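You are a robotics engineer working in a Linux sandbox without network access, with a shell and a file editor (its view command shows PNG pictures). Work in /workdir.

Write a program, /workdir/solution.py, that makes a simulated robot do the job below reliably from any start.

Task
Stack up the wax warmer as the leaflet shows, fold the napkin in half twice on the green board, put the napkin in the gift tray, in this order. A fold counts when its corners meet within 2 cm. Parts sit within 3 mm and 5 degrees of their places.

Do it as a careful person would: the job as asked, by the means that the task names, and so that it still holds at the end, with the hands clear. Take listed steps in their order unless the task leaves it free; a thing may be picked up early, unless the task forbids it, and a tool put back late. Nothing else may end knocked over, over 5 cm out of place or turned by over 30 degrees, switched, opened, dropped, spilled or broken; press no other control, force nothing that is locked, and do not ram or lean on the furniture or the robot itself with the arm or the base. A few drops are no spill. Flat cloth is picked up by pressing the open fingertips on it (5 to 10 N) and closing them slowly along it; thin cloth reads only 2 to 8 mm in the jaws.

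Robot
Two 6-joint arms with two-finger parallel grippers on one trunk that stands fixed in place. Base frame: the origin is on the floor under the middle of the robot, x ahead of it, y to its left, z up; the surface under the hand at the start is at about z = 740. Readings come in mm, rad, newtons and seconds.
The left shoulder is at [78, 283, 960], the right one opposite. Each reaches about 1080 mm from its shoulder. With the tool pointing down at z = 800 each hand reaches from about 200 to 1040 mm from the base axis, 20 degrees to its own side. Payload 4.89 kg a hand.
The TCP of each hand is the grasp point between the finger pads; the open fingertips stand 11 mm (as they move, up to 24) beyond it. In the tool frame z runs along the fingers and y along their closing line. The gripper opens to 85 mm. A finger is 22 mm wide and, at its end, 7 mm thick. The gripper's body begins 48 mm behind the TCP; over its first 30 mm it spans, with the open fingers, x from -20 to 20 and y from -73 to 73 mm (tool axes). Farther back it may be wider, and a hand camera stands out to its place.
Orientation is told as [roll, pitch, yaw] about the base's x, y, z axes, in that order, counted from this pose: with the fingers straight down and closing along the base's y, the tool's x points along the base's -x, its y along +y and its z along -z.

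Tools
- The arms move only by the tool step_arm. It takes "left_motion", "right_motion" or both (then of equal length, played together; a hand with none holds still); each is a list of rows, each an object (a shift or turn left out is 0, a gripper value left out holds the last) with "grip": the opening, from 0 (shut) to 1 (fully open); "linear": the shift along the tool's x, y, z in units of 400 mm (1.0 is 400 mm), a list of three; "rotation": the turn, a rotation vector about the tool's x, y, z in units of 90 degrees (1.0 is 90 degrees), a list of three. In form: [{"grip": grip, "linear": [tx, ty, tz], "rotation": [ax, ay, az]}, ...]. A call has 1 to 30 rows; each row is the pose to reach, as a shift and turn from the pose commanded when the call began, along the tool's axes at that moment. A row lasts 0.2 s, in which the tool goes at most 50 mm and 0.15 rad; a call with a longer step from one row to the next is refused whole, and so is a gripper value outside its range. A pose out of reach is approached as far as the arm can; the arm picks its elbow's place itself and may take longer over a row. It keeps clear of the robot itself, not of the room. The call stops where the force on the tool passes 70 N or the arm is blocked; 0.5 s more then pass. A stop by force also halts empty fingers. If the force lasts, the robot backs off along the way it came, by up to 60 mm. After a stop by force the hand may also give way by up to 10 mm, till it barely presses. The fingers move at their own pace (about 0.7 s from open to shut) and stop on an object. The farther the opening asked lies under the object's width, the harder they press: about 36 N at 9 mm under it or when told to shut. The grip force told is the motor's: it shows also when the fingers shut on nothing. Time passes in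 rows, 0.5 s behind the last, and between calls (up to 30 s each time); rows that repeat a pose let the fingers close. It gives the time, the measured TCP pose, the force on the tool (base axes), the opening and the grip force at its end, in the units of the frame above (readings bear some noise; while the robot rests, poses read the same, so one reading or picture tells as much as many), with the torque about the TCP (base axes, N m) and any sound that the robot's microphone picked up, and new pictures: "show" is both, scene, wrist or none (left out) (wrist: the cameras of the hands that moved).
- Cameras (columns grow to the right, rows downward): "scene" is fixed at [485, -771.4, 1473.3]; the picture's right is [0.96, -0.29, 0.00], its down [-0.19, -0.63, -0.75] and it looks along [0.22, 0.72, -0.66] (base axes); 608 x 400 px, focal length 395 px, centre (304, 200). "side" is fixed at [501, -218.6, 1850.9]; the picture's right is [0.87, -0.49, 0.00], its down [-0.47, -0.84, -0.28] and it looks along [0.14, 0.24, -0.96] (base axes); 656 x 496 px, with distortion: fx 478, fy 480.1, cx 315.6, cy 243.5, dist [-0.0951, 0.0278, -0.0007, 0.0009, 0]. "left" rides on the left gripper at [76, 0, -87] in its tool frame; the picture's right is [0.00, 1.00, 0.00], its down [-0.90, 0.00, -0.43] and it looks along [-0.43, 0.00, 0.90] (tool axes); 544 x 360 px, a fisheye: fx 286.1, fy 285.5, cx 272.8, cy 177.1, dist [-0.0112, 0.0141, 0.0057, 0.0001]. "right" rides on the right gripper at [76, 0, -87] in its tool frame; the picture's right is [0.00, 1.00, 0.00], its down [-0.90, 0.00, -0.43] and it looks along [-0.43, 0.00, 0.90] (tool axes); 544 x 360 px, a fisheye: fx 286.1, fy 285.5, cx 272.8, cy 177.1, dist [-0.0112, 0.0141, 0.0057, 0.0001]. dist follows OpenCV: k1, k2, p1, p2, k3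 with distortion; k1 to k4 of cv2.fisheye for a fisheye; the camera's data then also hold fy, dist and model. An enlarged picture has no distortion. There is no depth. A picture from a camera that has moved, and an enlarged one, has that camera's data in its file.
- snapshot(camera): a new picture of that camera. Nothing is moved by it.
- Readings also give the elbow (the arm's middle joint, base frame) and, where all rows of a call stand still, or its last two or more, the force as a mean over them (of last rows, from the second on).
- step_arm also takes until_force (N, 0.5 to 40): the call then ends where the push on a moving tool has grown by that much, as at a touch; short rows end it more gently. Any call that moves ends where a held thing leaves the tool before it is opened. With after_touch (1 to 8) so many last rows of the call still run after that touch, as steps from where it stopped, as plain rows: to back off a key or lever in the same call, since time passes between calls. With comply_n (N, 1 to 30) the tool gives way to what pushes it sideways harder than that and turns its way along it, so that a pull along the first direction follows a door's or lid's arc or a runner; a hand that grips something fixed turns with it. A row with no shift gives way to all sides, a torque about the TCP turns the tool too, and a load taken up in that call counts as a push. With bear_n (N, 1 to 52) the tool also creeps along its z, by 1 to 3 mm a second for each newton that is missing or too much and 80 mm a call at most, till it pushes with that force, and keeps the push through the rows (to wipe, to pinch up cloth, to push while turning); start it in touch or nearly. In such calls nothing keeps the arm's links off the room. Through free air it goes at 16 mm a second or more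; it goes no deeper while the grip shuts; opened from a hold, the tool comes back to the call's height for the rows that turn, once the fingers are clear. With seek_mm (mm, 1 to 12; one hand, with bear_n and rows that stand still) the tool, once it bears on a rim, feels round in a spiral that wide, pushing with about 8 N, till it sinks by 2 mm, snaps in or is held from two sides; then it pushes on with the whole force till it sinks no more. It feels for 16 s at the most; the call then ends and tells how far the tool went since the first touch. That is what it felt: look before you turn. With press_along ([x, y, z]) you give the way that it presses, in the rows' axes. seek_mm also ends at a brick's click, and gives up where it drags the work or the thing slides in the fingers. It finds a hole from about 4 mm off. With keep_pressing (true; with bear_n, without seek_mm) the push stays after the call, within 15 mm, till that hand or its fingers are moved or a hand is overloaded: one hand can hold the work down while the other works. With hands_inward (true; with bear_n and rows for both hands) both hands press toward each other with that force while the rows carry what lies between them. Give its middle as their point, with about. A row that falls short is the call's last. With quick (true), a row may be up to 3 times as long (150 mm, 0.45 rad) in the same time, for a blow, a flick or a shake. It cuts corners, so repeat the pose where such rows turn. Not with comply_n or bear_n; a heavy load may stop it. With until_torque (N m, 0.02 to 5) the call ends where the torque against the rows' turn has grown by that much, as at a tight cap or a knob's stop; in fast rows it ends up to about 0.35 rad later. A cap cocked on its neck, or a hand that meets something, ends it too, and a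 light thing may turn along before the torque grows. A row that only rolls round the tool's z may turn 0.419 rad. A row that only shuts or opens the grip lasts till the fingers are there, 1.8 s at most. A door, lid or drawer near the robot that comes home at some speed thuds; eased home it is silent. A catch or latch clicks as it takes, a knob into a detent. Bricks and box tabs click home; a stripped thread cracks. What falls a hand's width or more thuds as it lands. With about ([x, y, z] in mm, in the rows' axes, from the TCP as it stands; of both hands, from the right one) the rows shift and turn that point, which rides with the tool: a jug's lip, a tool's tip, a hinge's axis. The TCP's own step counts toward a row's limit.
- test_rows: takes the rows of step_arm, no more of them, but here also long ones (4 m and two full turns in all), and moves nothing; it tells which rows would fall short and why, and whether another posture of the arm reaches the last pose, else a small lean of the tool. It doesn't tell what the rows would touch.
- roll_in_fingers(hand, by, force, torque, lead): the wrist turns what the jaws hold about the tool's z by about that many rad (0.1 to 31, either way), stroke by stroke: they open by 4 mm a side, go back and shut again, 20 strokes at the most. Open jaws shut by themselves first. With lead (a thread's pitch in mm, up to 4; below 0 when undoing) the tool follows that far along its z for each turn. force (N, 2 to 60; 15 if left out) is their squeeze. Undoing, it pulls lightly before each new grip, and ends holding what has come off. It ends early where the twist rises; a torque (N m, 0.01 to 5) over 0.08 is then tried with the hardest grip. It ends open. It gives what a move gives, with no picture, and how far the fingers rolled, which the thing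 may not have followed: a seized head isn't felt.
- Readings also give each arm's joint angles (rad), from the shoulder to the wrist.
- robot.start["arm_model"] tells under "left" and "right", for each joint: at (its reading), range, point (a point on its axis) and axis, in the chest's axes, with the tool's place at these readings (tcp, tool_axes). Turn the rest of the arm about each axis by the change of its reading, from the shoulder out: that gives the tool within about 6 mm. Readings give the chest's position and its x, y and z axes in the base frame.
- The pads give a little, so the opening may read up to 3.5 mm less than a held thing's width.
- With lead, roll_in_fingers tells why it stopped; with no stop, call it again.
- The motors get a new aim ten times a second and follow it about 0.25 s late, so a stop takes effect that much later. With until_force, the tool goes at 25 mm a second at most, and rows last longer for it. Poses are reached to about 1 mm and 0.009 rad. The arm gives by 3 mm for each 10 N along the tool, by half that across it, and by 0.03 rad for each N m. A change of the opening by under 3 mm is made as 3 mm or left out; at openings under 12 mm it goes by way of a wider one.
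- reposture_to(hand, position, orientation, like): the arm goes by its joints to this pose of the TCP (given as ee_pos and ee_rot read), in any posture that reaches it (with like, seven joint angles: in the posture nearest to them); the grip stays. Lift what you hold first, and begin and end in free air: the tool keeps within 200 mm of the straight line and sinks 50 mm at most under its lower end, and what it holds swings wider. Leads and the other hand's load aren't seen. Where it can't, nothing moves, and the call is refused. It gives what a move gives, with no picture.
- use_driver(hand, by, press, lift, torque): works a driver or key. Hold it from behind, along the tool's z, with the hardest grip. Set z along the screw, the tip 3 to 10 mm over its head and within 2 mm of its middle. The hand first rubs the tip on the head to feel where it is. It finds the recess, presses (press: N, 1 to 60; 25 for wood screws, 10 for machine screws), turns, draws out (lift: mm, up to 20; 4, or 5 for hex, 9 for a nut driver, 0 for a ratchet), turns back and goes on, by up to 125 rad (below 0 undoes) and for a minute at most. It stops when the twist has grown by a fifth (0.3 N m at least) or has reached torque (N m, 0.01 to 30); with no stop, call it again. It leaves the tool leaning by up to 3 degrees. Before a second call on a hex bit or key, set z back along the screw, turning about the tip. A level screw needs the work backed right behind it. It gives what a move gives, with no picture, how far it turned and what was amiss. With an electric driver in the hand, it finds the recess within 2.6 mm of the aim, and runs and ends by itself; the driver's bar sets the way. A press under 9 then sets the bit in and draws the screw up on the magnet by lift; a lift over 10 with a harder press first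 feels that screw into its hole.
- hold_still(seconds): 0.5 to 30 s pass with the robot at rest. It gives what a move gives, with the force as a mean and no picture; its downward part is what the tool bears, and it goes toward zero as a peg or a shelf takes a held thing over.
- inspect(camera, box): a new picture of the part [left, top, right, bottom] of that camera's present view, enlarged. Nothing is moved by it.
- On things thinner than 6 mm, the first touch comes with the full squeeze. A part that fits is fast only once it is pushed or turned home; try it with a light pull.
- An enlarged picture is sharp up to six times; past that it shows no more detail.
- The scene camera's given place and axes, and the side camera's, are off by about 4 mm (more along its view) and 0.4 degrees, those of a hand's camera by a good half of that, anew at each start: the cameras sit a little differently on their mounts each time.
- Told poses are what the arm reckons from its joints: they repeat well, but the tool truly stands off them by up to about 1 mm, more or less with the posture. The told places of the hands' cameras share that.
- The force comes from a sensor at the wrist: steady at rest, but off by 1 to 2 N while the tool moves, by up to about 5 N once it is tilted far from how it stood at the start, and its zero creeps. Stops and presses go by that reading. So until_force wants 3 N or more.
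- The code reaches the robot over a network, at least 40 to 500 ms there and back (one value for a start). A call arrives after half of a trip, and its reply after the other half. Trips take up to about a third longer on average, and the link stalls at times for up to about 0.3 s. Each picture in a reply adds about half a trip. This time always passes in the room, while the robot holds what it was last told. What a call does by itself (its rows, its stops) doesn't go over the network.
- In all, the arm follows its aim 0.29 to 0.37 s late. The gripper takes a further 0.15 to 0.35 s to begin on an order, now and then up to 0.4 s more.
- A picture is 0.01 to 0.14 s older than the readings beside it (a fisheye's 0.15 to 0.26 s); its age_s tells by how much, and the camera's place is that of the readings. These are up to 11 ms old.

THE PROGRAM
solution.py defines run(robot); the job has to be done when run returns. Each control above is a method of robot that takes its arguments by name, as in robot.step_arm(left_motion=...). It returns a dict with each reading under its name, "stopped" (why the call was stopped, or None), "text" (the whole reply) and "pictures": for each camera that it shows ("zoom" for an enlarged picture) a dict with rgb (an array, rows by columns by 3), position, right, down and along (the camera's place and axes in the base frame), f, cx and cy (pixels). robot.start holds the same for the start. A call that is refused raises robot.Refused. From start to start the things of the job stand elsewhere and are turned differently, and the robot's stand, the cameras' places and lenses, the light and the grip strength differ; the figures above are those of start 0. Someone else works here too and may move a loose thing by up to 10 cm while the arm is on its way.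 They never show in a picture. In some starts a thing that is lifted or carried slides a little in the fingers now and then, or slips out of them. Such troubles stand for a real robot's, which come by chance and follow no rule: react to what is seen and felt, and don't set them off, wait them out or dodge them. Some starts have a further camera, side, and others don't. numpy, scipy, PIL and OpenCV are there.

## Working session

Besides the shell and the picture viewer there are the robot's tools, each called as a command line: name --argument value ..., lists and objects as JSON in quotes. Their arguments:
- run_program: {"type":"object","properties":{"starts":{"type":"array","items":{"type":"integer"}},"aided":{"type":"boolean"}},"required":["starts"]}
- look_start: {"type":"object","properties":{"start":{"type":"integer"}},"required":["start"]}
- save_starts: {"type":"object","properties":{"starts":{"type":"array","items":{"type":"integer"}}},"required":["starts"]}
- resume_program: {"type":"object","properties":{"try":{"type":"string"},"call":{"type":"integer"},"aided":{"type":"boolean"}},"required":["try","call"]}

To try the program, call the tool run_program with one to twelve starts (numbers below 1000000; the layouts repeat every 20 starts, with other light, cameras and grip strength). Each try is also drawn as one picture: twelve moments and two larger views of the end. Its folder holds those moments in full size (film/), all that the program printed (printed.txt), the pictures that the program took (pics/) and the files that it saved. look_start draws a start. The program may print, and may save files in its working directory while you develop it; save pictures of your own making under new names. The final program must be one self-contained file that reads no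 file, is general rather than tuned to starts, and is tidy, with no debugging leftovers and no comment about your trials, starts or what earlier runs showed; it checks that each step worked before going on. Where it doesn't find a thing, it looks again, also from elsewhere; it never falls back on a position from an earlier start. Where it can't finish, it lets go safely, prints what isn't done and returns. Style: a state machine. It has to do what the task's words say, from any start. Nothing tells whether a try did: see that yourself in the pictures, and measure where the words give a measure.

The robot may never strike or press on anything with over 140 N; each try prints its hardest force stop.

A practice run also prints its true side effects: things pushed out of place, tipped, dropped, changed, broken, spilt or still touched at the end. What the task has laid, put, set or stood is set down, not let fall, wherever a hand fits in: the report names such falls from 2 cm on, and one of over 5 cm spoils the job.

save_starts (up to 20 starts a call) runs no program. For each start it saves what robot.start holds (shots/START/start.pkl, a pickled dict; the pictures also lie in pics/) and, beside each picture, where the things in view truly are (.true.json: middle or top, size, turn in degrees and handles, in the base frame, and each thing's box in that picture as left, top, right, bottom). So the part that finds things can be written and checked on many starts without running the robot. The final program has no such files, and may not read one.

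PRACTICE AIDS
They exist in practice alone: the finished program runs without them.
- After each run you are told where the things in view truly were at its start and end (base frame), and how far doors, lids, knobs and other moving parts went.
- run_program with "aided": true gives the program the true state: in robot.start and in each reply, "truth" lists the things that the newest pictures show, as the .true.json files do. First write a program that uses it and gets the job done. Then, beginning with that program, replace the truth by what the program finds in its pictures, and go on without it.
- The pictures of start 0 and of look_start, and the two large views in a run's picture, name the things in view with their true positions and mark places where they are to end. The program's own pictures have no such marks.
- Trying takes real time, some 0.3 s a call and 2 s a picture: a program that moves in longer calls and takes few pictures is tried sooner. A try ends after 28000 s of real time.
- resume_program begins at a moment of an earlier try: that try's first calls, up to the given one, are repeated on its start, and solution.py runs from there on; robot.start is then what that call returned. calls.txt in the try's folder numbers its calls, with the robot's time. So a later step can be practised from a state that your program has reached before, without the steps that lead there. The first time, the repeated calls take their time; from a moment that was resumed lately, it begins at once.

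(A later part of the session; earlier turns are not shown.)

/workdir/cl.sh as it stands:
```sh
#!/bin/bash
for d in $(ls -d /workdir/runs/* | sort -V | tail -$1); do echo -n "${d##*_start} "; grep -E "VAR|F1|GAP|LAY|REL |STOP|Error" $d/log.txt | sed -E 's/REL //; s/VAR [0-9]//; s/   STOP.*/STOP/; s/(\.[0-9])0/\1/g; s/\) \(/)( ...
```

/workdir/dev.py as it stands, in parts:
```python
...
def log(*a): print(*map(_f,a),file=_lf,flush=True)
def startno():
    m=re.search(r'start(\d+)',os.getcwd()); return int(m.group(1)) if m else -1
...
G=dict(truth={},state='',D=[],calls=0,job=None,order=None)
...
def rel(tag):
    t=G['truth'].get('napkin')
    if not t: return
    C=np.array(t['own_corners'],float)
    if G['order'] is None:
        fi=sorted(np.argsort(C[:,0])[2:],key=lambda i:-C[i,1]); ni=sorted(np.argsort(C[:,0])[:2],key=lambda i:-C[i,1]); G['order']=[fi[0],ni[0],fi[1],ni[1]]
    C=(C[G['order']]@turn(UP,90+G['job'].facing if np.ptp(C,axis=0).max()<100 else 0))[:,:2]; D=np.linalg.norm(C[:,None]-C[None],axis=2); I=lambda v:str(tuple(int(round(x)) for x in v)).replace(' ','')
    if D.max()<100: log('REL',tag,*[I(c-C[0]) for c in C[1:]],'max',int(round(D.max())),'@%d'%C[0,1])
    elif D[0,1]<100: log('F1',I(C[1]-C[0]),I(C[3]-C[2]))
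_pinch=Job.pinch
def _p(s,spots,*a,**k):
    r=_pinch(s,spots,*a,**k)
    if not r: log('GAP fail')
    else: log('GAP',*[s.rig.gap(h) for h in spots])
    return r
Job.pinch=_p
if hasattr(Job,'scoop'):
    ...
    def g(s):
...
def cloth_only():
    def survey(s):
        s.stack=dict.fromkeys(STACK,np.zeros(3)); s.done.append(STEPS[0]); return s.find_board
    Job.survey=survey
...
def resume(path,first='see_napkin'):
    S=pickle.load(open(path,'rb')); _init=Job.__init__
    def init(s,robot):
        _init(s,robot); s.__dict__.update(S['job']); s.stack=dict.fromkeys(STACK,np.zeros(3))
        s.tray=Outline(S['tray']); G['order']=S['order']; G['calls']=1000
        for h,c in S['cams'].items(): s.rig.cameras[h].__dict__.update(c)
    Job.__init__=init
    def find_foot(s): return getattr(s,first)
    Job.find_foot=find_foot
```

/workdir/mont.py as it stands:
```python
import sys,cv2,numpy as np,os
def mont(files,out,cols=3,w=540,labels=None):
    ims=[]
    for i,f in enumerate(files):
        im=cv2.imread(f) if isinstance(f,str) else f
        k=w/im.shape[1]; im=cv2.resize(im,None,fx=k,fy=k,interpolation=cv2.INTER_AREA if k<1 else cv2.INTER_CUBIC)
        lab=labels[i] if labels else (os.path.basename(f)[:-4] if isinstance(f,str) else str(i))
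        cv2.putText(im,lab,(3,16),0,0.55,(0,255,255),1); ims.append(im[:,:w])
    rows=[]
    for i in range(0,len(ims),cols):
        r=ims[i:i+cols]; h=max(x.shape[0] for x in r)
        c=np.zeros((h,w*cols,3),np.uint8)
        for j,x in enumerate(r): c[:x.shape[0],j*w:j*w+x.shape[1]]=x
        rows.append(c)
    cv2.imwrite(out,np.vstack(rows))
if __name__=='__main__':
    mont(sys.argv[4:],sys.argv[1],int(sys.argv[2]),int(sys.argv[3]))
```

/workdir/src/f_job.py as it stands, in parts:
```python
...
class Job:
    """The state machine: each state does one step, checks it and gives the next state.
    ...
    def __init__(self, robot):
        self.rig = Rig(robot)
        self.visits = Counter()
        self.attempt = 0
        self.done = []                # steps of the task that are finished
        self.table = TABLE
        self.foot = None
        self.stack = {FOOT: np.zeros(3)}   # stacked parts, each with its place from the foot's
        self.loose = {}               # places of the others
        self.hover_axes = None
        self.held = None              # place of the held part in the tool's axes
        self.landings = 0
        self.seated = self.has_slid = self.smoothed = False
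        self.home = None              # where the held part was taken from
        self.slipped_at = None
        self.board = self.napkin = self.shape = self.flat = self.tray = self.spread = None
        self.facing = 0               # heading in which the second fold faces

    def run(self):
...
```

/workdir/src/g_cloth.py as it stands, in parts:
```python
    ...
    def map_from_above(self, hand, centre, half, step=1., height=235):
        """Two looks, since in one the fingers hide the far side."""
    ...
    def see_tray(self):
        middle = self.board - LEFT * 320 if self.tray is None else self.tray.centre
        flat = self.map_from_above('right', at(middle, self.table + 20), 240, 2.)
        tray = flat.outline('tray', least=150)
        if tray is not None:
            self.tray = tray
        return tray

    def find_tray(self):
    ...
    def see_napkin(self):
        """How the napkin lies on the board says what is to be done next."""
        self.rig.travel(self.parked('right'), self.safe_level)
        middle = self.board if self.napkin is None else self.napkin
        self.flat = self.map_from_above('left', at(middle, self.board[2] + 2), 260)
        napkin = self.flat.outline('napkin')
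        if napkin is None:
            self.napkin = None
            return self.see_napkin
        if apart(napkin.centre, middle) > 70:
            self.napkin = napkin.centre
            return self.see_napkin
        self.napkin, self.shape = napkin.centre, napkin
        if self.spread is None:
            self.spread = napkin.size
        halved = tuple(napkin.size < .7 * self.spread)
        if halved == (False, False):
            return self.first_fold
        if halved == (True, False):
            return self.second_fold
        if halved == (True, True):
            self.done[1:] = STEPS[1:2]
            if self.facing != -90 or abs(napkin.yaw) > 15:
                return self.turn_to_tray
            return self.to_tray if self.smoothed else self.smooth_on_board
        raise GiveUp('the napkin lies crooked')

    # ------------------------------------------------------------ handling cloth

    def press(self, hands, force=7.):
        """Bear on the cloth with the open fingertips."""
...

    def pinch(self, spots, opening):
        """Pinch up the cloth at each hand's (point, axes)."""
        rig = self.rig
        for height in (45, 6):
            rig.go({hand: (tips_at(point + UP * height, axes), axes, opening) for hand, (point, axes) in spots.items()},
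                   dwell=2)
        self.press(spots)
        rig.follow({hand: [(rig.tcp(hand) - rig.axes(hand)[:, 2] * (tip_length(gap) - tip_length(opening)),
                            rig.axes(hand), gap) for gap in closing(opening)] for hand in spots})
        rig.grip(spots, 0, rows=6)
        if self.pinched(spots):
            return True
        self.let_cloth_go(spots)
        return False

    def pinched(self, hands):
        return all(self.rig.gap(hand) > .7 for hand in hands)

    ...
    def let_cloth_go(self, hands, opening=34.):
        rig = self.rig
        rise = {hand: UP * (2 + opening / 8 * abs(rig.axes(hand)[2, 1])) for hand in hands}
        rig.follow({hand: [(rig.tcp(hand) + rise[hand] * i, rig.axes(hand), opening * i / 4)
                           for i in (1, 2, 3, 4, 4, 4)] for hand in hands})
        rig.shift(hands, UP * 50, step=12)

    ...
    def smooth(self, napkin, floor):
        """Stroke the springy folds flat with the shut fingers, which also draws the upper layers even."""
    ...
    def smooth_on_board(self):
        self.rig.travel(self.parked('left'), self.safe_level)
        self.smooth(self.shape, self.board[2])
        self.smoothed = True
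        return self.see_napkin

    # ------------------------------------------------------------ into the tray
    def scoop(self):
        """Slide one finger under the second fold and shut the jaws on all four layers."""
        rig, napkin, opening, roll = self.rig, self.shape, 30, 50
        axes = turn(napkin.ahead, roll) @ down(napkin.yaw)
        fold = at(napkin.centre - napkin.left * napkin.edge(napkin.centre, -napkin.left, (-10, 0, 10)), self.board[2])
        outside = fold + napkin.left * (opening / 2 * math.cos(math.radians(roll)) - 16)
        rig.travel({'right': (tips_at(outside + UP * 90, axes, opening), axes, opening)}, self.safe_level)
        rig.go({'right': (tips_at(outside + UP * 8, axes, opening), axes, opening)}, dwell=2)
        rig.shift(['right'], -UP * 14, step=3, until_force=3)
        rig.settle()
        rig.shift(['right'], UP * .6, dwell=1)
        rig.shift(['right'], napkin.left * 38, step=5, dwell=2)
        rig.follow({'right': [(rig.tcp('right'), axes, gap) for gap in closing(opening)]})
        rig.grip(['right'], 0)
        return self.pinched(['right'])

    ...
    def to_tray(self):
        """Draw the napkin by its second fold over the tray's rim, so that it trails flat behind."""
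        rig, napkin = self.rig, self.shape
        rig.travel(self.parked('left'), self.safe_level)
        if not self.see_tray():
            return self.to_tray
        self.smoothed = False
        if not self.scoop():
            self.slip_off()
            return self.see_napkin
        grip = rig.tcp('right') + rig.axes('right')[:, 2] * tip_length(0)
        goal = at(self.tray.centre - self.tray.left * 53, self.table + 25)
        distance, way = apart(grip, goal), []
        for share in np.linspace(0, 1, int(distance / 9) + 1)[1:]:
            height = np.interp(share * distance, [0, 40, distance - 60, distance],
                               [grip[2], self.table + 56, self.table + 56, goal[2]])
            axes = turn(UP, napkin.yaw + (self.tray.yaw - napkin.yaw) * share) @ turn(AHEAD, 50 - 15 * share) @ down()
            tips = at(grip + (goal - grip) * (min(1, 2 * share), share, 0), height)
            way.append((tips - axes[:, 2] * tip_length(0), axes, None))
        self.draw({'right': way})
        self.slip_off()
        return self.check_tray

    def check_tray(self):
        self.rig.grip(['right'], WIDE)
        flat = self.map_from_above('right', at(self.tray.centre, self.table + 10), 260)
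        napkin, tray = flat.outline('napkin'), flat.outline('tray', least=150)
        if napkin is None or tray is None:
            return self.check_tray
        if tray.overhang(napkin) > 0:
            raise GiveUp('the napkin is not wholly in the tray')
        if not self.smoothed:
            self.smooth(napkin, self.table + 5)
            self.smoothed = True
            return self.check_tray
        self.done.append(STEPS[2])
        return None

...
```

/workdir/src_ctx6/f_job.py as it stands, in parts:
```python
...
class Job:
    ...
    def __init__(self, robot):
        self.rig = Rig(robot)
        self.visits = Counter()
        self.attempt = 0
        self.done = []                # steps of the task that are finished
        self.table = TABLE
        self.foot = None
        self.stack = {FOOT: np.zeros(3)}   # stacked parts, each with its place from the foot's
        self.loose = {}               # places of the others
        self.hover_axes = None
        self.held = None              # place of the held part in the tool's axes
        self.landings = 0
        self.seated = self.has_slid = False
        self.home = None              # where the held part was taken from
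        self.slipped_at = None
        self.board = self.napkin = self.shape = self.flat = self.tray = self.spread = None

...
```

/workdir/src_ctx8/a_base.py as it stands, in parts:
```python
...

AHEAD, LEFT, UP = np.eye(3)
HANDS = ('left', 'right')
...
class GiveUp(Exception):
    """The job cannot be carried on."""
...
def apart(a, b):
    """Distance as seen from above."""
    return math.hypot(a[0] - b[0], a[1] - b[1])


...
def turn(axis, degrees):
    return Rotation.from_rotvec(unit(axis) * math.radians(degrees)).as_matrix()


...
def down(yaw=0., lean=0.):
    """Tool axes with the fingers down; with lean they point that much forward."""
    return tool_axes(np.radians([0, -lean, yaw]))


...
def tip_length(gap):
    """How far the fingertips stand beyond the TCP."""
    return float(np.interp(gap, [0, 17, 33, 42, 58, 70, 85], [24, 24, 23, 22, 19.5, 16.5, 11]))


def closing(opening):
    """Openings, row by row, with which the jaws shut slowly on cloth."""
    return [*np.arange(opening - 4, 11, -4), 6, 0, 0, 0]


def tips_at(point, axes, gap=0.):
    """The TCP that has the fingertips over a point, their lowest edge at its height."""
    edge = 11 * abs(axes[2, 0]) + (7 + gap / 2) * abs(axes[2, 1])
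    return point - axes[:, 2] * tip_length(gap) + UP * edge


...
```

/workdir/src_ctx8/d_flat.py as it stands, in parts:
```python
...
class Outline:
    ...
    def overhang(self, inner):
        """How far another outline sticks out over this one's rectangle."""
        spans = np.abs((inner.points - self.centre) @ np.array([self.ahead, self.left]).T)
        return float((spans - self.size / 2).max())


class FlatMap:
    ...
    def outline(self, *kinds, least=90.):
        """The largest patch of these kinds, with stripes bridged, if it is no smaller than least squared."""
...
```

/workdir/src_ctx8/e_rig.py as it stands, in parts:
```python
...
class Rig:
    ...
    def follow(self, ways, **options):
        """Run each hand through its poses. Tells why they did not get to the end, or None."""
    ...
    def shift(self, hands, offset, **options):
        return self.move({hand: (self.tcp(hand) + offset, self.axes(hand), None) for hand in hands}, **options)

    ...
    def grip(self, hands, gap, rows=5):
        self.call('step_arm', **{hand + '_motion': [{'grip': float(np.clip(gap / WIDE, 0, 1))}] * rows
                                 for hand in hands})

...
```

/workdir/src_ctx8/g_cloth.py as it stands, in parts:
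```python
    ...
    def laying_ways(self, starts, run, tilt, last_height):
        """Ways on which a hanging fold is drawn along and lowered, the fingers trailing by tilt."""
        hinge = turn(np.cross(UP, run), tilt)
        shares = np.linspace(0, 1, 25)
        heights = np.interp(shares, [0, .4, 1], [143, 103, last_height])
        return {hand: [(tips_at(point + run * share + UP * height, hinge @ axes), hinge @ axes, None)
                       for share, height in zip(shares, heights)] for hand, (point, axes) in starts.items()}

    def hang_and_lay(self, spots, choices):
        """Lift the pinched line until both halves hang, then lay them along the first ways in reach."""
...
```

```bash
cd /workdir; sed 's#ls -d /workdir/runs/\* | sort -V | tail -$1#ls -d /workdir/runs/$1_*#' cl.sh > cr.sh; bash cr.sh 042 260
```

```text
1000 g1.9 1.9|F1 (-5,2)(-1,3)|g2.4 2.7|(-11,-2)(8,-4)(-2,-15)=19|(-9,-1)(4,-1)(-6,-10)=13|g10.5|x (-9,-1)(4,0)(-6,-10)=14|T(-9,0)(4,0)(-4,-2)=13|T(-9,0)(4,0)(-4,-2)=13|
1001 g2.1 2.1|F1 (-5,3)(-1,3)|g2.5 6.5|(-12,-4)(10,-3)(-6,-23)=26|(-9,-2)(5,-1)(-16,-19)=28|g2.1|x (-9,0)(5,-1)(-16,-19)=28|T(-9,-1)(4,-1)(-20,-16)=28|T(-9,-1)(4,-1)(-20,-16)=28|
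1003 g2.1 2.1|F1 (-4,3)(-1,3)|g2.3 2.3|(-11,-2)(7,-5)(-2,-15)=18|(-8,-1)(3,-1)(-7,-10)=13|g10.4|x (-9,-2)(2,-1)(-7,-10)=13|T(-11,-2)(0,-2)(-7,-2)=11|T(-11,-2)(0,-2)(-7,-2)=11|
1005 g2.0 2.0|F1 (-8,2)(0,2)|g5.2 6.8|(-11,-1)(9,-2)(4,-9)=20|(-9,0)(4,1)(-2,-5)=13|g11.2|x (-10,-1)(4,1)(-2,-5)=14|T(-9,0)(4,1)(0,1)=13|T(-9,0)(4,1)(0,1)=13|
1006 g2.0 2.0|F1 (-5,3)(-1,3)|g2.3 4.3|(-10,-1)(9,-3)(-2,-14)=19|(-9,-1)(4,-1)(-7,-10)=14|g9.9|x (-8,0)(6,0)(-5,-9)=14|T(-9,1)(5,3)(-2,0)=14|T(-9,1)(5,3)(-2,0)=14|
1008 g2.0 2.0|F1 (-8,2)(-1,1)|g3.5 11.7|(-9,0)(-8,-19)(-13,-27)=30|(-7,-2)(-13,-15)(-18,-22)=28|g2.3|x (-9,1)(-12,-15)(-17,-22)=28|T(-7,0)(-10,-12)(-13,-14)=19|T(-7,0)(-10,-12)(-13,-14)=19|
1010 g1.9 1.9|F1 (-5,3)(-4,3)|g5.2 5.5|(-9,-1)(10,-3)(0,-14)=19|(-9,-1)(6,-1)(-4,-10)=15|g2.4|x (-8,-1)(7,-2)(-4,-11)=15|T(-8,-1)(5,0)(-3,-5)=13|T(-8,-1)(5,0)(-3,-5)=13|
1012 g2.0 2.0|F1 (-3,2)(-1,3)|g2.0 5.0|(-12,0)(-1,-12)(-10,-18)=21|(-7,2)(-2,-7)(-11,-13)=17|g3.6|x (-8,2)(-3,-8)(-12,-14)=18|T(-8,-1)(-1,-5)(-9,-8)=12|T(-8,-1)(-1,-5)(-9,-8)=12|
```

```bash
cd /workdir; ls runs/042_start1001 runs/042_start1008 | tr '\n' ' '; echo; grep -nE "^(see_napkin|second_fold|first_fold|smooth)|GAP" runs/042_start1001/log.txt; sed -n '88,108p' runs/042_start1001/calls.txt | cut -c1-150; grep -E "^(second_fold)" runs/042_start1008/log.txt; cat exp12.py | head -60
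```

```text
runs/042_start1001: calls.txt data.pkl film film.png log.txt pics printed.txt solution.py state116.pkl state142.pkl state162.pkl state191.pkl state211.pkl state94.pkl  runs/042_start1008: calls.txt data.pkl film film.png log.txt pics printed.txt solution.py state103.pkl state123.pkl state152.pkl state172.pkl state54.pkl state76.pkl 
20:see_napkin #0 t127 c94
22:first_fold #0 t138 c101
23:GAP 2.10 2.10
24:see_napkin #1 t187 c116
27:second_fold #0 t200 c125
28:GAP 2.50 6.50
29:see_napkin #2 t248 c142
32:smooth_on_board #0 t255 c149
33:see_napkin #0 t287 c162
38:GAP 2.10
88 119.9 s step_arm
89 122.9 s step_arm
90 123.9 s hold_still
91 124.0 s snapshot
92 126.2 s step_arm
93 127.2 s hold_still
94 127.2 s snapshot
95 129.8 s step_arm
96 133.5 s step_arm
97 134.6 s hold_still
98 134.6 s snapshot
99 136.8 s step_arm
100 137.8 s hold_still
101 137.9 s snapshot
102 142.4 s step_arm
103 143.4 s step_arm
104 145.1 s step_arm
105 146.4 s step_arm
106 148.1 s step_arm
107 149.7 s step_arm
108 151.4 s step_arm
second_fold #0 t146 c85
def cs(s,tag):
    s.rig.call('snapshot',camera='scene'); t=G['truth']['napkin']
    C=(np.array(t['own_corners'],float)[G['order']]@turn(UP,90+s.facing))[:,:2]; I=lambda v:str(tuple(int(round(x)) for x in v)).replace(' ','')
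    log('LAY',tag,''.join(I(c-C[0]) for c in C[1:])+'=%d'%round(np.linalg.norm(C[:,None]-C[None],axis=2).max()),'@%d'%C[0,1])
def chunks(s,CH,pic=False):
    _fw=Rig.follow
    def draw(ways):
        n=len(next(iter(ways.values())))
        for a in range(0,n,CH):
            s.rig.follow({h:w[a:a+CH] for h,w in ways.items()}); cs(s,'%d g%.1f'%(a,s.rig.gap('right')))
            if pic: watch(s)
    s.draw=draw
def watch(s,r=45):
    rig=s.rig; p=rig.tcp('right')+rig.axes('right')[:,2]*24
    rig.travel({'left':(at(p+(-135,30,0),s.table+62),down(0,55),WIDE)},s.table+62)
    if 'left' not in rig.wide: rig.look('left')
    rig.zoom('left',p+(-30,0,0),r)
def reshape(s):
    s.rig.travel(s.parked('right'),s.safe_level); s.rig.call('snapshot',camera='scene')
    s.napkin=np.array(G['truth']['napkin']['centre'],float); s.flat=s.map_from_above('left',at(s.napkin,s.board[2]+2),200); s.shape=s.flat.outline('napkin'); s.rig.travel(s.parked('left'),s.safe_level)
def bench(name,steps,k=-2):
    f=sorted(glob.glob('/workdir/runs/%s_start%d/state*.pkl'%(name,startno())),key=lambda f:int(f.split('state')[1][:-4]))[k]
    def go_on(s):
        reshape(s); cs(s,'start')
        for step in steps: step(s)
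    Job.go_on=go_on; Job.withdraw=lambda s:None; resume(f,'go_on')
```

```bash
cd /workdir; sed -n '124,142p' runs/042_start1001/calls.txt | tr '\n' ';'; echo; sed -n '84,103p' runs/042_start1008/calls.txt | tr '\n' ';'; cat zm.sh; grep -n "def slow_pinch" -A22 exp13.py
```

```text
124 200.4 s hold_still;125 200.5 s snapshot;126 205.1 s step_arm;127 207.2 s step_arm;128 209.1 s step_arm;129 210.5 s step_arm;130 211.8 s step_arm;131 213.4 s step_arm;132 215.1 s step_arm;133 216.8 s step_arm;134 226.3 s step_arm;135 228.2 s step_arm;136 230.3 s step_arm;137 232.9 s step_arm;138 236.8 s step_arm;139 242.3 s step_arm;140 244.2 s step_arm;141 245.8 s step_arm;142 247.7 s step_arm;
84 145.6 s hold_still;85 145.7 s snapshot;86 150.3 s step_arm;87 152.6 s step_arm;88 155.4 s step_arm;89 157.0 s step_arm;90 158.3 s step_arm;91 160.0 s step_arm;92 162.0 s step_arm;93 163.7 s step_arm;94 165.5 s step_arm;95 175.1 s step_arm;96 177.0 s step_arm;97 180.1 s step_arm;98 182.8 s step_arm;99 187.3 s step_arm;100 192.9 s step_arm;101 194.8 s step_arm;102 196.5 s step_arm;103 198.4 s step_arm;#!/bin/bash
python3 /workdir/mont.py /workdir/view/a.png $2 ${3:-280} $(for d in $(ls -d /workdir/runs/* | sort -V | tail -$1); do ls $d/pics/*zoom.png; done)
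21:def slow_pinch(s,spots,opening):
22-    rig=s.rig; absc(s,'0')
23-    for height in (45, 6):
24-        rig.go({hand: (tips_at(point + UP * height, axes), axes, opening) for hand, (point, axes) in spots.items()},dwell=2)
25-    s.press(spots); absc(s,'press'); g0=opening
26-    for gaps in ((38,34,30,26,26),(22,18,14,14),(10,7,7,7),(0,0,0,0,0,0)):
27-        rig.follow({hand: [(rig.tcp(hand) - rig.axes(hand)[:, 2] * (tip_length(gap) - tip_length(g0)), rig.axes(hand), gap) for gap in gaps] for hand in spots}); g0=gaps[-1]; absc(s,'c%d'%g0)
28-        for h in HANDS:
29-            if h not in rig.wide: rig.look(h)
30-        rig.zoom('right',spots['right'][0]+UP*8,40)
31-    return True
32-def hang_logged(s,spots):
33-    for height, step in ((15,5),(40, 6), (146, 12)):
34-        s.rig.go({hand: (tips_at(point + UP * height, axes), axes, None) for hand, (point, axes) in spots.items()}, step=step); absc(s,'h%d'%height); s.rig.zoom('right',spots['right'][0]+UP*(height),40)
35-def fold2(s): s.second_fold(); cs(s,'laid')
36-def pinch_carry(s,yaw=90,inset=18,opening=42,high=62,spread=True,tilt=0,xo=0):
37-    rig,n=s.rig,s.shape; axes=down(n.yaw+yaw); log('LAY V',(yaw,inset,opening,high,spread,tilt,xo))
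38-    spot=at(n.centre-n.left*(n.edge(n.centre,-n.left,(-10,0,10))-inset)+n.ahead*xo,s.board[2]+5)
39-    rig.travel({'right':(tips_at(spot+UP*100,axes),axes,opening)},s.safe_level)
40-    if not s.pinch({'right':(spot,axes)},opening): return
41-    cs(s,'pinched')
42-    grip=rig.tcp('right')+rig.axes('right')[:,2]*tip_length(0)
43-    goal=at(s.tray.centre-s.tray.left*(73-inset)+s.tray.ahead*xo,s.table+12); dist=apart(grip,goal); way=[]
```

```bash
cd /workdir; cp -r src src_ctx10; cp src_ctx8/*.py src/; python3 - <<'E'
p='src/g_cloth.py'; s=open(p).read()
old=s[s.index("    def pinch(self, spots, opening):"):s.index("    def pinched(self, hands):")]
new='''    def slide_fingers(self, hands, first, gaps):
        """Work the jaws through these openings, with the fingertips staying at their height."""
        rig = self.rig
        rig.follow({hand: [(rig.tcp(hand) - rig.axes(hand)[:, 2] * (tip_length(gap) - tip_length(first)),
                            rig.axes(hand), gap) for gap in gaps] for hand in hands})

    def gather(self, hands, opening):
        self.press(hands)
        self.slide_fingers(hands, opening, closing(opening))
        self.rig.grip(hands, 0, rows=6)

    def regather(self, hands, opening):
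        """A thick wad would draw the layers uneven, so it is spread out again and gathered anew."""
        for _ in range(2):
            hands = [hand for hand in hands if self.rig.gap(hand) > 6]
            if hands:
                self.slide_fingers(hands, 0, np.linspace(14, opening, 6))
                self.rig.shift(hands, UP * 9, step=4, dwell=2)
                self.gather(hands, opening)

    def pinch(self, spots, opening):
        """Pinch up the cloth at each hand's (point, axes)."""
        for height in (45, 6):
            self.rig.go({hand: (tips_at(point + UP * height, axes), axes, opening)
                         for hand, (point, axes) in spots.items()}, dwell=2)
        self.gather(spots, opening)
        self.regather(spots, opening)
        if self.pinched(spots):
            return True
        self.let_cloth_go(spots)
        return False

'''
s=s.replace(old,new); open(p,'w').write(s)
p='dev.py'; s=open(p).read()
s=s.replace("turn(UP,90+G['job'].facing if np.ptp(C,axis=0).max()<100 else 0)","np.eye(3)")
s=s.replace("""_pinch=Job.pinch
def _p(s,spots,*a,**k):
    r=_pinch(s,spots,*a,**k)
    if not r: log('GAP fail')
    else: log('GAP',*[s.rig.gap(h) for h in spots])
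    return r
Job.pinch=_p""","""_gather=Job.gather
def _p(s,spots,*a,**k):
    _gather(s,spots,*a,**k); log('GAP',*[s.rig.gap(h) for h in spots])
Job.gather=_p
Job.facing=-90""")
open(p,'w').write(s)
E
cat > exp14.py <<'E'
def jam_bench(name,k):
    f=sorted(glob.glob('/workdir/runs/%s_start%d/state*.pkl'%(name,startno())),key=lambda f:int(f.split('state')[1][:-4]))[k]
    def go_on(s):
        rig=s.rig; cs(s,'start'); level=s.board[2]+3
        _sf=Job.slide_fingers
        def sf(s,h,a,g):
            _sf(s,h,a,g); cs(s,'sl%d'%g[-1])
        Job.slide_fingers=sf
        s.regather(HANDS,42); Job.slide_fingers=_sf
        spots={h:(at(rig.tcp(h)+rig.axes(h)[:,2]*24,level),rig.axes(h)) for h in ('right','left')}
        half = apart(spots['left'][0], spots['right'][0]) / 2; fold_y = s.tray.centre[1] + 250; choices = []
        for x in np.linspace(np.clip(s.tray.centre[0], s.board[0] - 85, s.board[0] + 85), s.board[0] - 85, 12):
            starts = {'right': (at((x + half, fold_y + 190), level - 2), down(0, -4)),'left': (at((x - half, fold_y + 190), level - 2), down(0, 24))}
            choices.append(s.laying_ways(starts, LEFT * -190, 30, 10))
        s.hang_and_lay(spots, choices); cs(s,'laid')
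    Job.go_on=go_on; Job.withdraw=lambda s:None; resume(f,'go_on')
E
cat > solution.py <<'E'
import glob,sys
exec(''.join(open(f).read() for f in sorted(glob.glob('/workdir/src/*.py'))))
exec(open('/workdir/dev.py').read())
for _e in (12,14): exec(open('/workdir/exp%d.py'%_e).read())
jam_bench('042',1)
E
python3 -c "exec(''.join(open('/workdir/src/'+f).read() for f in sorted(__import__('os').listdir('/workdir/src'))))"
```

```text
(no output)
```

resume_program --try "042_start1001" --call 135 --aided true

```text
start 1001: the program ran to its end; ended at 261 s after 17 calls; force stops 0; side effects: none; picture: runs/089_start1001/film.png
truly, at the start (base frame, mm): warmer foot middle [736.0, 329.0, 750.0], turned 72.0 degrees; tealight cup middle [767.0, 620.0, 749.0], turned 41.0 degrees; tealight middle [591.0, 537.0, 756.0], turned -24.0 degrees; warmer sleeve middle [611.0, 356.0, 775.0], turned 21.0 degrees; copper collar middle [894.0, 340.0, 749.0], turned 63.0 degrees; melting dish middle [899.0, 557.0, 750.0], turned 68.0 degrees; wax tart middle [640.0, 441.0, 748.0], turned -170.0 degrees; pierced dome middle [812.0, 477.0, 760.0], turned 91.0 degrees; napkin middle [730.0, 75.0, 744.0], its own corners [[581.0, 217.0, 745.0], [587.0, -64.0, 745.0], [871.0, -62.0, 745.0], [864.0, 219.0, 745.0]], 100% lying open; green board top [710.0, 80.0, 744.0], turned -90.0 degrees; gift tray top [674.0, -235.0, 745.0], turned -93.0 degrees; gift tray middle [674.0, -235.0, 751.0], turned -93.0 degrees
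truly, at the end (base frame, mm): warmer foot middle [778.0, 395.0, 750.0], turned 69.0 degrees; tealight cup middle [767.0, 620.0, 749.0], turned 41.0 degrees; tealight middle [591.0, 537.0, 756.0], turned -24.0 degrees; warmer sleeve middle [611.0, 356.0, 775.0], turned 21.0 degrees; copper collar middle [894.0, 340.0, 749.0], turned 63.0 degrees; melting dish middle [899.0, 557.0, 750.0], turned 68.0 degrees; wax tart middle [640.0, 441.0, 748.0], turned -170.0 degrees; pierced dome middle [812.0, 477.0, 760.0], turned 91.0 degrees; napkin middle [673.0, 66.0, 748.0], its own corners [[591.0, 129.0, 745.0], [594.0, 113.0, 745.0], [616.0, 136.0, 745.0], [611.0, 142.0, 746.0]], 28% lying open; green board top [710.0, 80.0, 744.0], turned -90.0 degrees; gift tray top [674.0, -235.0, 745.0], turned -93.0 degrees; gift tray middle [674.0, -235.0, 751.0], turned -93.0 degrees; warmer leaflet middle [1052.0, 246.0, 873.0], turned -91.0 degrees
Done: stack the wax warmer
NOT DONE: fold the napkin twice
NOT DONE: put the napkin in the gift tray
```

resume_program --try "042_start1008" --call 96 --aided true

```text
start 1008: the program ran to its end; ended at 227 s after 25 calls; force stops 0; side effects: none; picture: runs/090_start1008/film.png
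truly, at the start (base frame, mm): warmer foot middle [685.0, 350.0, 750.0], turned -18.0 degrees; tealight cup middle [679.0, 475.0, 749.0], turned -101.0 degrees; tealight middle [918.0, 488.0, 756.0], turned -168.0 degrees; warmer sleeve middle [579.0, 553.0, 775.0], turned -18.0 degrees; copper collar middle [809.0, 359.0, 749.0], turned -105.0 degrees; melting dish middle [906.0, 330.0, 750.0], turned -62.0 degrees; wax tart middle [562.0, 473.0, 748.0], turned -94.0 degrees; pierced dome middle [768.0, 543.0, 760.0], turned 84.0 degrees; napkin middle [699.0, 84.0, 744.0], its own corners [[570.0, 245.0, 745.0], [539.0, -35.0, 745.0], [820.0, -71.0, 745.0], [851.0, 209.0, 745.0]], 100% lying open; green board top [710.0, 80.0, 744.0], turned -90.0 degrees; gift tray top [734.0, -233.0, 745.0], turned -85.0 degrees; gift tray middle [734.0, -233.0, 751.0], turned -85.0 degrees
truly, at the end (base frame, mm): warmer foot middle [685.0, 350.0, 750.0], turned -18.0 degrees; tealight cup middle [679.0, 475.0, 749.0], turned -101.0 degrees; tealight middle [918.0, 488.0, 756.0], turned -168.0 degrees; warmer sleeve middle [579.0, 553.0, 775.0], turned -18.0 degrees; copper collar middle [809.0, 359.0, 749.0], turned -105.0 degrees; melting dish middle [906.0, 330.0, 750.0], turned -62.0 degrees; wax tart middle [562.0, 473.0, 748.0], turned -94.0 degrees; pierced dome middle [768.0, 543.0, 760.0], turned 84.0 degrees; napkin middle [731.0, 66.0, 748.0], its own corners [[657.0, 138.0, 746.0], [657.0, 118.0, 745.0], [663.0, 124.0, 745.0], [667.0, 136.0, 746.0]], 27% lying open; green board top [710.0, 80.0, 744.0], turned -90.0 degrees; gift tray top [734.0, -233.0, 745.0], turned -85.0 degrees; gift tray middle [734.0, -233.0, 751.0], turned -85.0 degrees; warmer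 leaflet middle [1076.0, 271.0, 873.0], turned -91.0 degrees
Done: stack the wax warmer
NOT DONE: fold the napkin twice
NOT DONE: put the napkin in the gift tray
```

```bash
cd /workdir; bash cl.sh 2 500
```

```text
1001 LAY start (-5,3)(-8,-248)(-11,-244)=251|LAY sl42 (-4,4)(-4,-269)(-10,-264)=273|LAY sl0 (-13,-7)(-4,-236)(-9,-229)=236|g2.5|LAY laid (-20,-13)(5,-6)(-17,-29)=34|
1008 LAY start (-8,3)(-9,-246)(-12,-245)=249|LAY sl42 (-7,4)(-13,-266)(-15,-266)=270|LAY sl0 (-7,3)(-11,-241)(-13,-242)=245|g10.9|LAY sl42 (-7,4)(-13,-258)(-14,-260)=264|LAY sl0 (-6,7)(-12,-235)(-13,-239)=246|g11.3|LAY laid (-10,2)(-4,-12)(-10,-18)=21|
```

```bash
cd /workdir; cp src_ctx8/g_cloth.py src/g_cloth.py; python3 - <<'E'
p='src/g_cloth.py'; s=open(p).read()
def rep(a,b):
    global s
    assert s.count(a)==1,a
    s=s.replace(a,b)
rep("""        halved = tuple(napkin.size < .7 * self.spread)
        if halved == (False, False):
            return self.first_fold
        if halved == (True, False):
            return self.second_fold
        if halved == (True, True):
            self.done[1:] = STEPS[1:2]
            return self.to_tray if self.smoothed else self.smooth_on_board
        raise GiveUp('the napkin lies crooked')
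""","""        halved = tuple(napkin.size < .7 * self.spread)
        if halved == (False, False):
            return self.first_fold
        if halved == (True, False):
            return self.second_fold
        if halved == (True, True) and 'board' not in self.smoothed:
            return self.smooth_on_board
        if not self.in_quarters(napkin):
            raise GiveUp('the napkin lies crooked')
        self.done[1:] = STEPS[1:2]
        return self.to_tray

    def in_quarters(self, napkin):
        return all(napkin.size < self.spread / 2 + 25)
""")
rep("""        self.smoothed = True
        return self.see_napkin
""","""        self.smoothed.add('board')
        return self.see_napkin
""")
rep("""        self.smoothed = False
        if not self.scoop():""","""        if not self.scoop():""")
rep("""        rig.shift(['right'], napkin.left * 38, step=5, dwell=2)""","""        rig.shift(['right'], napkin.left * (38 + 4 * min(self.attempt, 3)), step=5, dwell=2)""")
rep("""[0, 40, distance - 60, distance],""","""[0, min(40, .3 * distance), max(distance - 60, .5 * distance), distance],""")
rep("""            height = np.interp(share * distance, [0, min(40, .3 * distance), max(distance - 60, .5 * distance), distance],
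                               [grip[2], self.table + 56, self.table + 56, goal[2]])
""","""            height = np.interp(share * distance, marks, [grip[2], self.table + 56, self.table + 56, goal[2]])
""")
rep("""        for share in np.linspace(0, 1, int(distance / 9) + 1)[1:]:""","""        marks = [0, min(40, .4 * distance), max(distance - 60, .5 * distance), distance]
        for share in np.linspace(0, 1, max(12, int(distance / 9) + 1))[1:]:""")
rep("""        napkin, tray = flat.outline('napkin'), flat.outline('tray', least=150)
        if napkin is None or tray is None:
            return self.check_tray
        if tray.overhang(napkin) > 0:
            raise GiveUp('the napkin is not wholly in the tray')
        if not self.smoothed:
            self.smooth(napkin, self.table + 5)
            self.smoothed = True
            return self.check_tray
        self.done.append(STEPS[2])
""","""        napkin = flat.outline('napkin')
        self.tray = self.tray_in(flat) or self.tray
        if napkin is None or self.tray.overhang(napkin) > 0:
            self.napkin = None if napkin is None else napkin.centre
            return self.see_napkin if self.attempt % 2 else self.check_tray
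        if 'tray' not in self.smoothed:
            self.smooth(napkin, self.table + 5)
            self.smoothed.add('tray')
            return self.check_tray
        if not self.in_quarters(napkin):
            del self.done[1]
        self.done.append(STEPS[2])
""")
rep("""        flat = self.map_from_above('right', at(middle, self.table + 20), 240, 2.)
        tray = flat.outline('tray', least=150)
        if tray is not None:
            self.tray = tray
        return tray
""","""        tray = self.tray_in(self.map_from_above('right', at(middle, self.table + 20), 240, 2.))
        self.tray = tray or self.tray
        return tray

    def tray_in(self, flat):
        \"\"\"The tray's outline, if it shows whole.\"\"\"
        tray = flat.outline('tray', least=150)
        if tray and self.tray and any(tray.size < self.tray.size - 25):
            return None
        return tray
""")
open(p,'w').write(s)
p='src/f_job.py'; s=open(p).read()
rep("self.seated = self.has_slid = self.smoothed = False","self.seated = self.has_slid = False")
rep("""self.tray = self.spread = None
""","""self.tray = self.spread = None
        self.smoothed = set()         # where the folded napkin has been stroked flat
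""")
open(p,'w').write(s)
p='dev.py'; s=open(p).read()
rep("""_gather=Job.gather
def _p(s,spots,*a,**k):
    _gather(s,spots,*a,**k); log('GAP',*[s.rig.gap(h) for h in spots])
Job.gather=_p""","""_pinch=Job.pinch
def _p(s,spots,*a,**k):
    r=_pinch(s,spots,*a,**k); log('GAP',*([s.rig.gap(h) for h in spots] if r else ['fail'])); return r
Job.pinch=_p""")
rep("    Job.__init__=init\n","    Job.__init__=lambda s,r:(init(s,r),setattr(s,'smoothed',s.smoothed if isinstance(s.smoothed,set) else set()))[0]\n")
open(p,'w').write(s)
E
cat > solution.py <<'E'
import glob,sys
exec(''.join(open(f).read() for f in sorted(glob.glob('/workdir/src/*.py'))))
exec(open('/workdir/dev.py').read())
Job.MOST_VISITS=6; cloth_only()
E
grep -h "outline tray" runs/042_*/log.txt runs/088_*/log.txt | awk '{print $4}' | tr '\n' ' '; python3 -c "exec(open('/workdir/solution.py').read())"
```

```text
(221.3,200.8) (221.1,200.9) (226.4,207.9) (226.7,207.9) (219.5,199.4) (219.8,199.3) (225.5,206.1) (225.2,205.6) (220.0,202.0) (220.0,200.0) (228.0,208.0) (227.1,208.9) (219.0,197.8) (218.9,198.0) (224.4,204.7) (224.5,204.8) (221.7,204.1) (222.1,204.8) (228.0,210.7) (227.7,210.7) (221.0,200.7) (220.2,200.5) (226.1,207.2) (226.0,207.8) (221.4,201.3) (221.7,201.6) (227.5,208.7) (227.4,208.9) (221.1,199.9) (220.3,199.7) (226.0,207.0) (226.2,206.7) (216.1,202.3) (222.1,202.0) (228.0,208.6) (227.3,209.0) (216.0,196.0) (218.0,198.0) (223.0,204.0) (224.0,204.0) (218.0,196.0) (217.1,196.3) (222.0,203.0) (222.0,204.0) (219.0,198.9) (218.9,199.2) (224.6,205.7) (224.4,205.8) (221.2,202.1) (221.3,201.8) (227.0,208.2) (226.7,208.1) (221.9,200.8) (221.4,201.0) (228.4,207.9) (227.5,208.1) 
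```

```bash
cd /workdir; python3 - <<'E'
p='src/g_cloth.py'; s=open(p).read()
a="""        if not self.see_tray():
            return self.to_tray
"""
assert a in s
s=s.replace(a,"""        if not self.see_tray() and not self.attempt:
            return self.to_tray
""")
open(p,'w').write(s)
E
```

```text
(no output)
```

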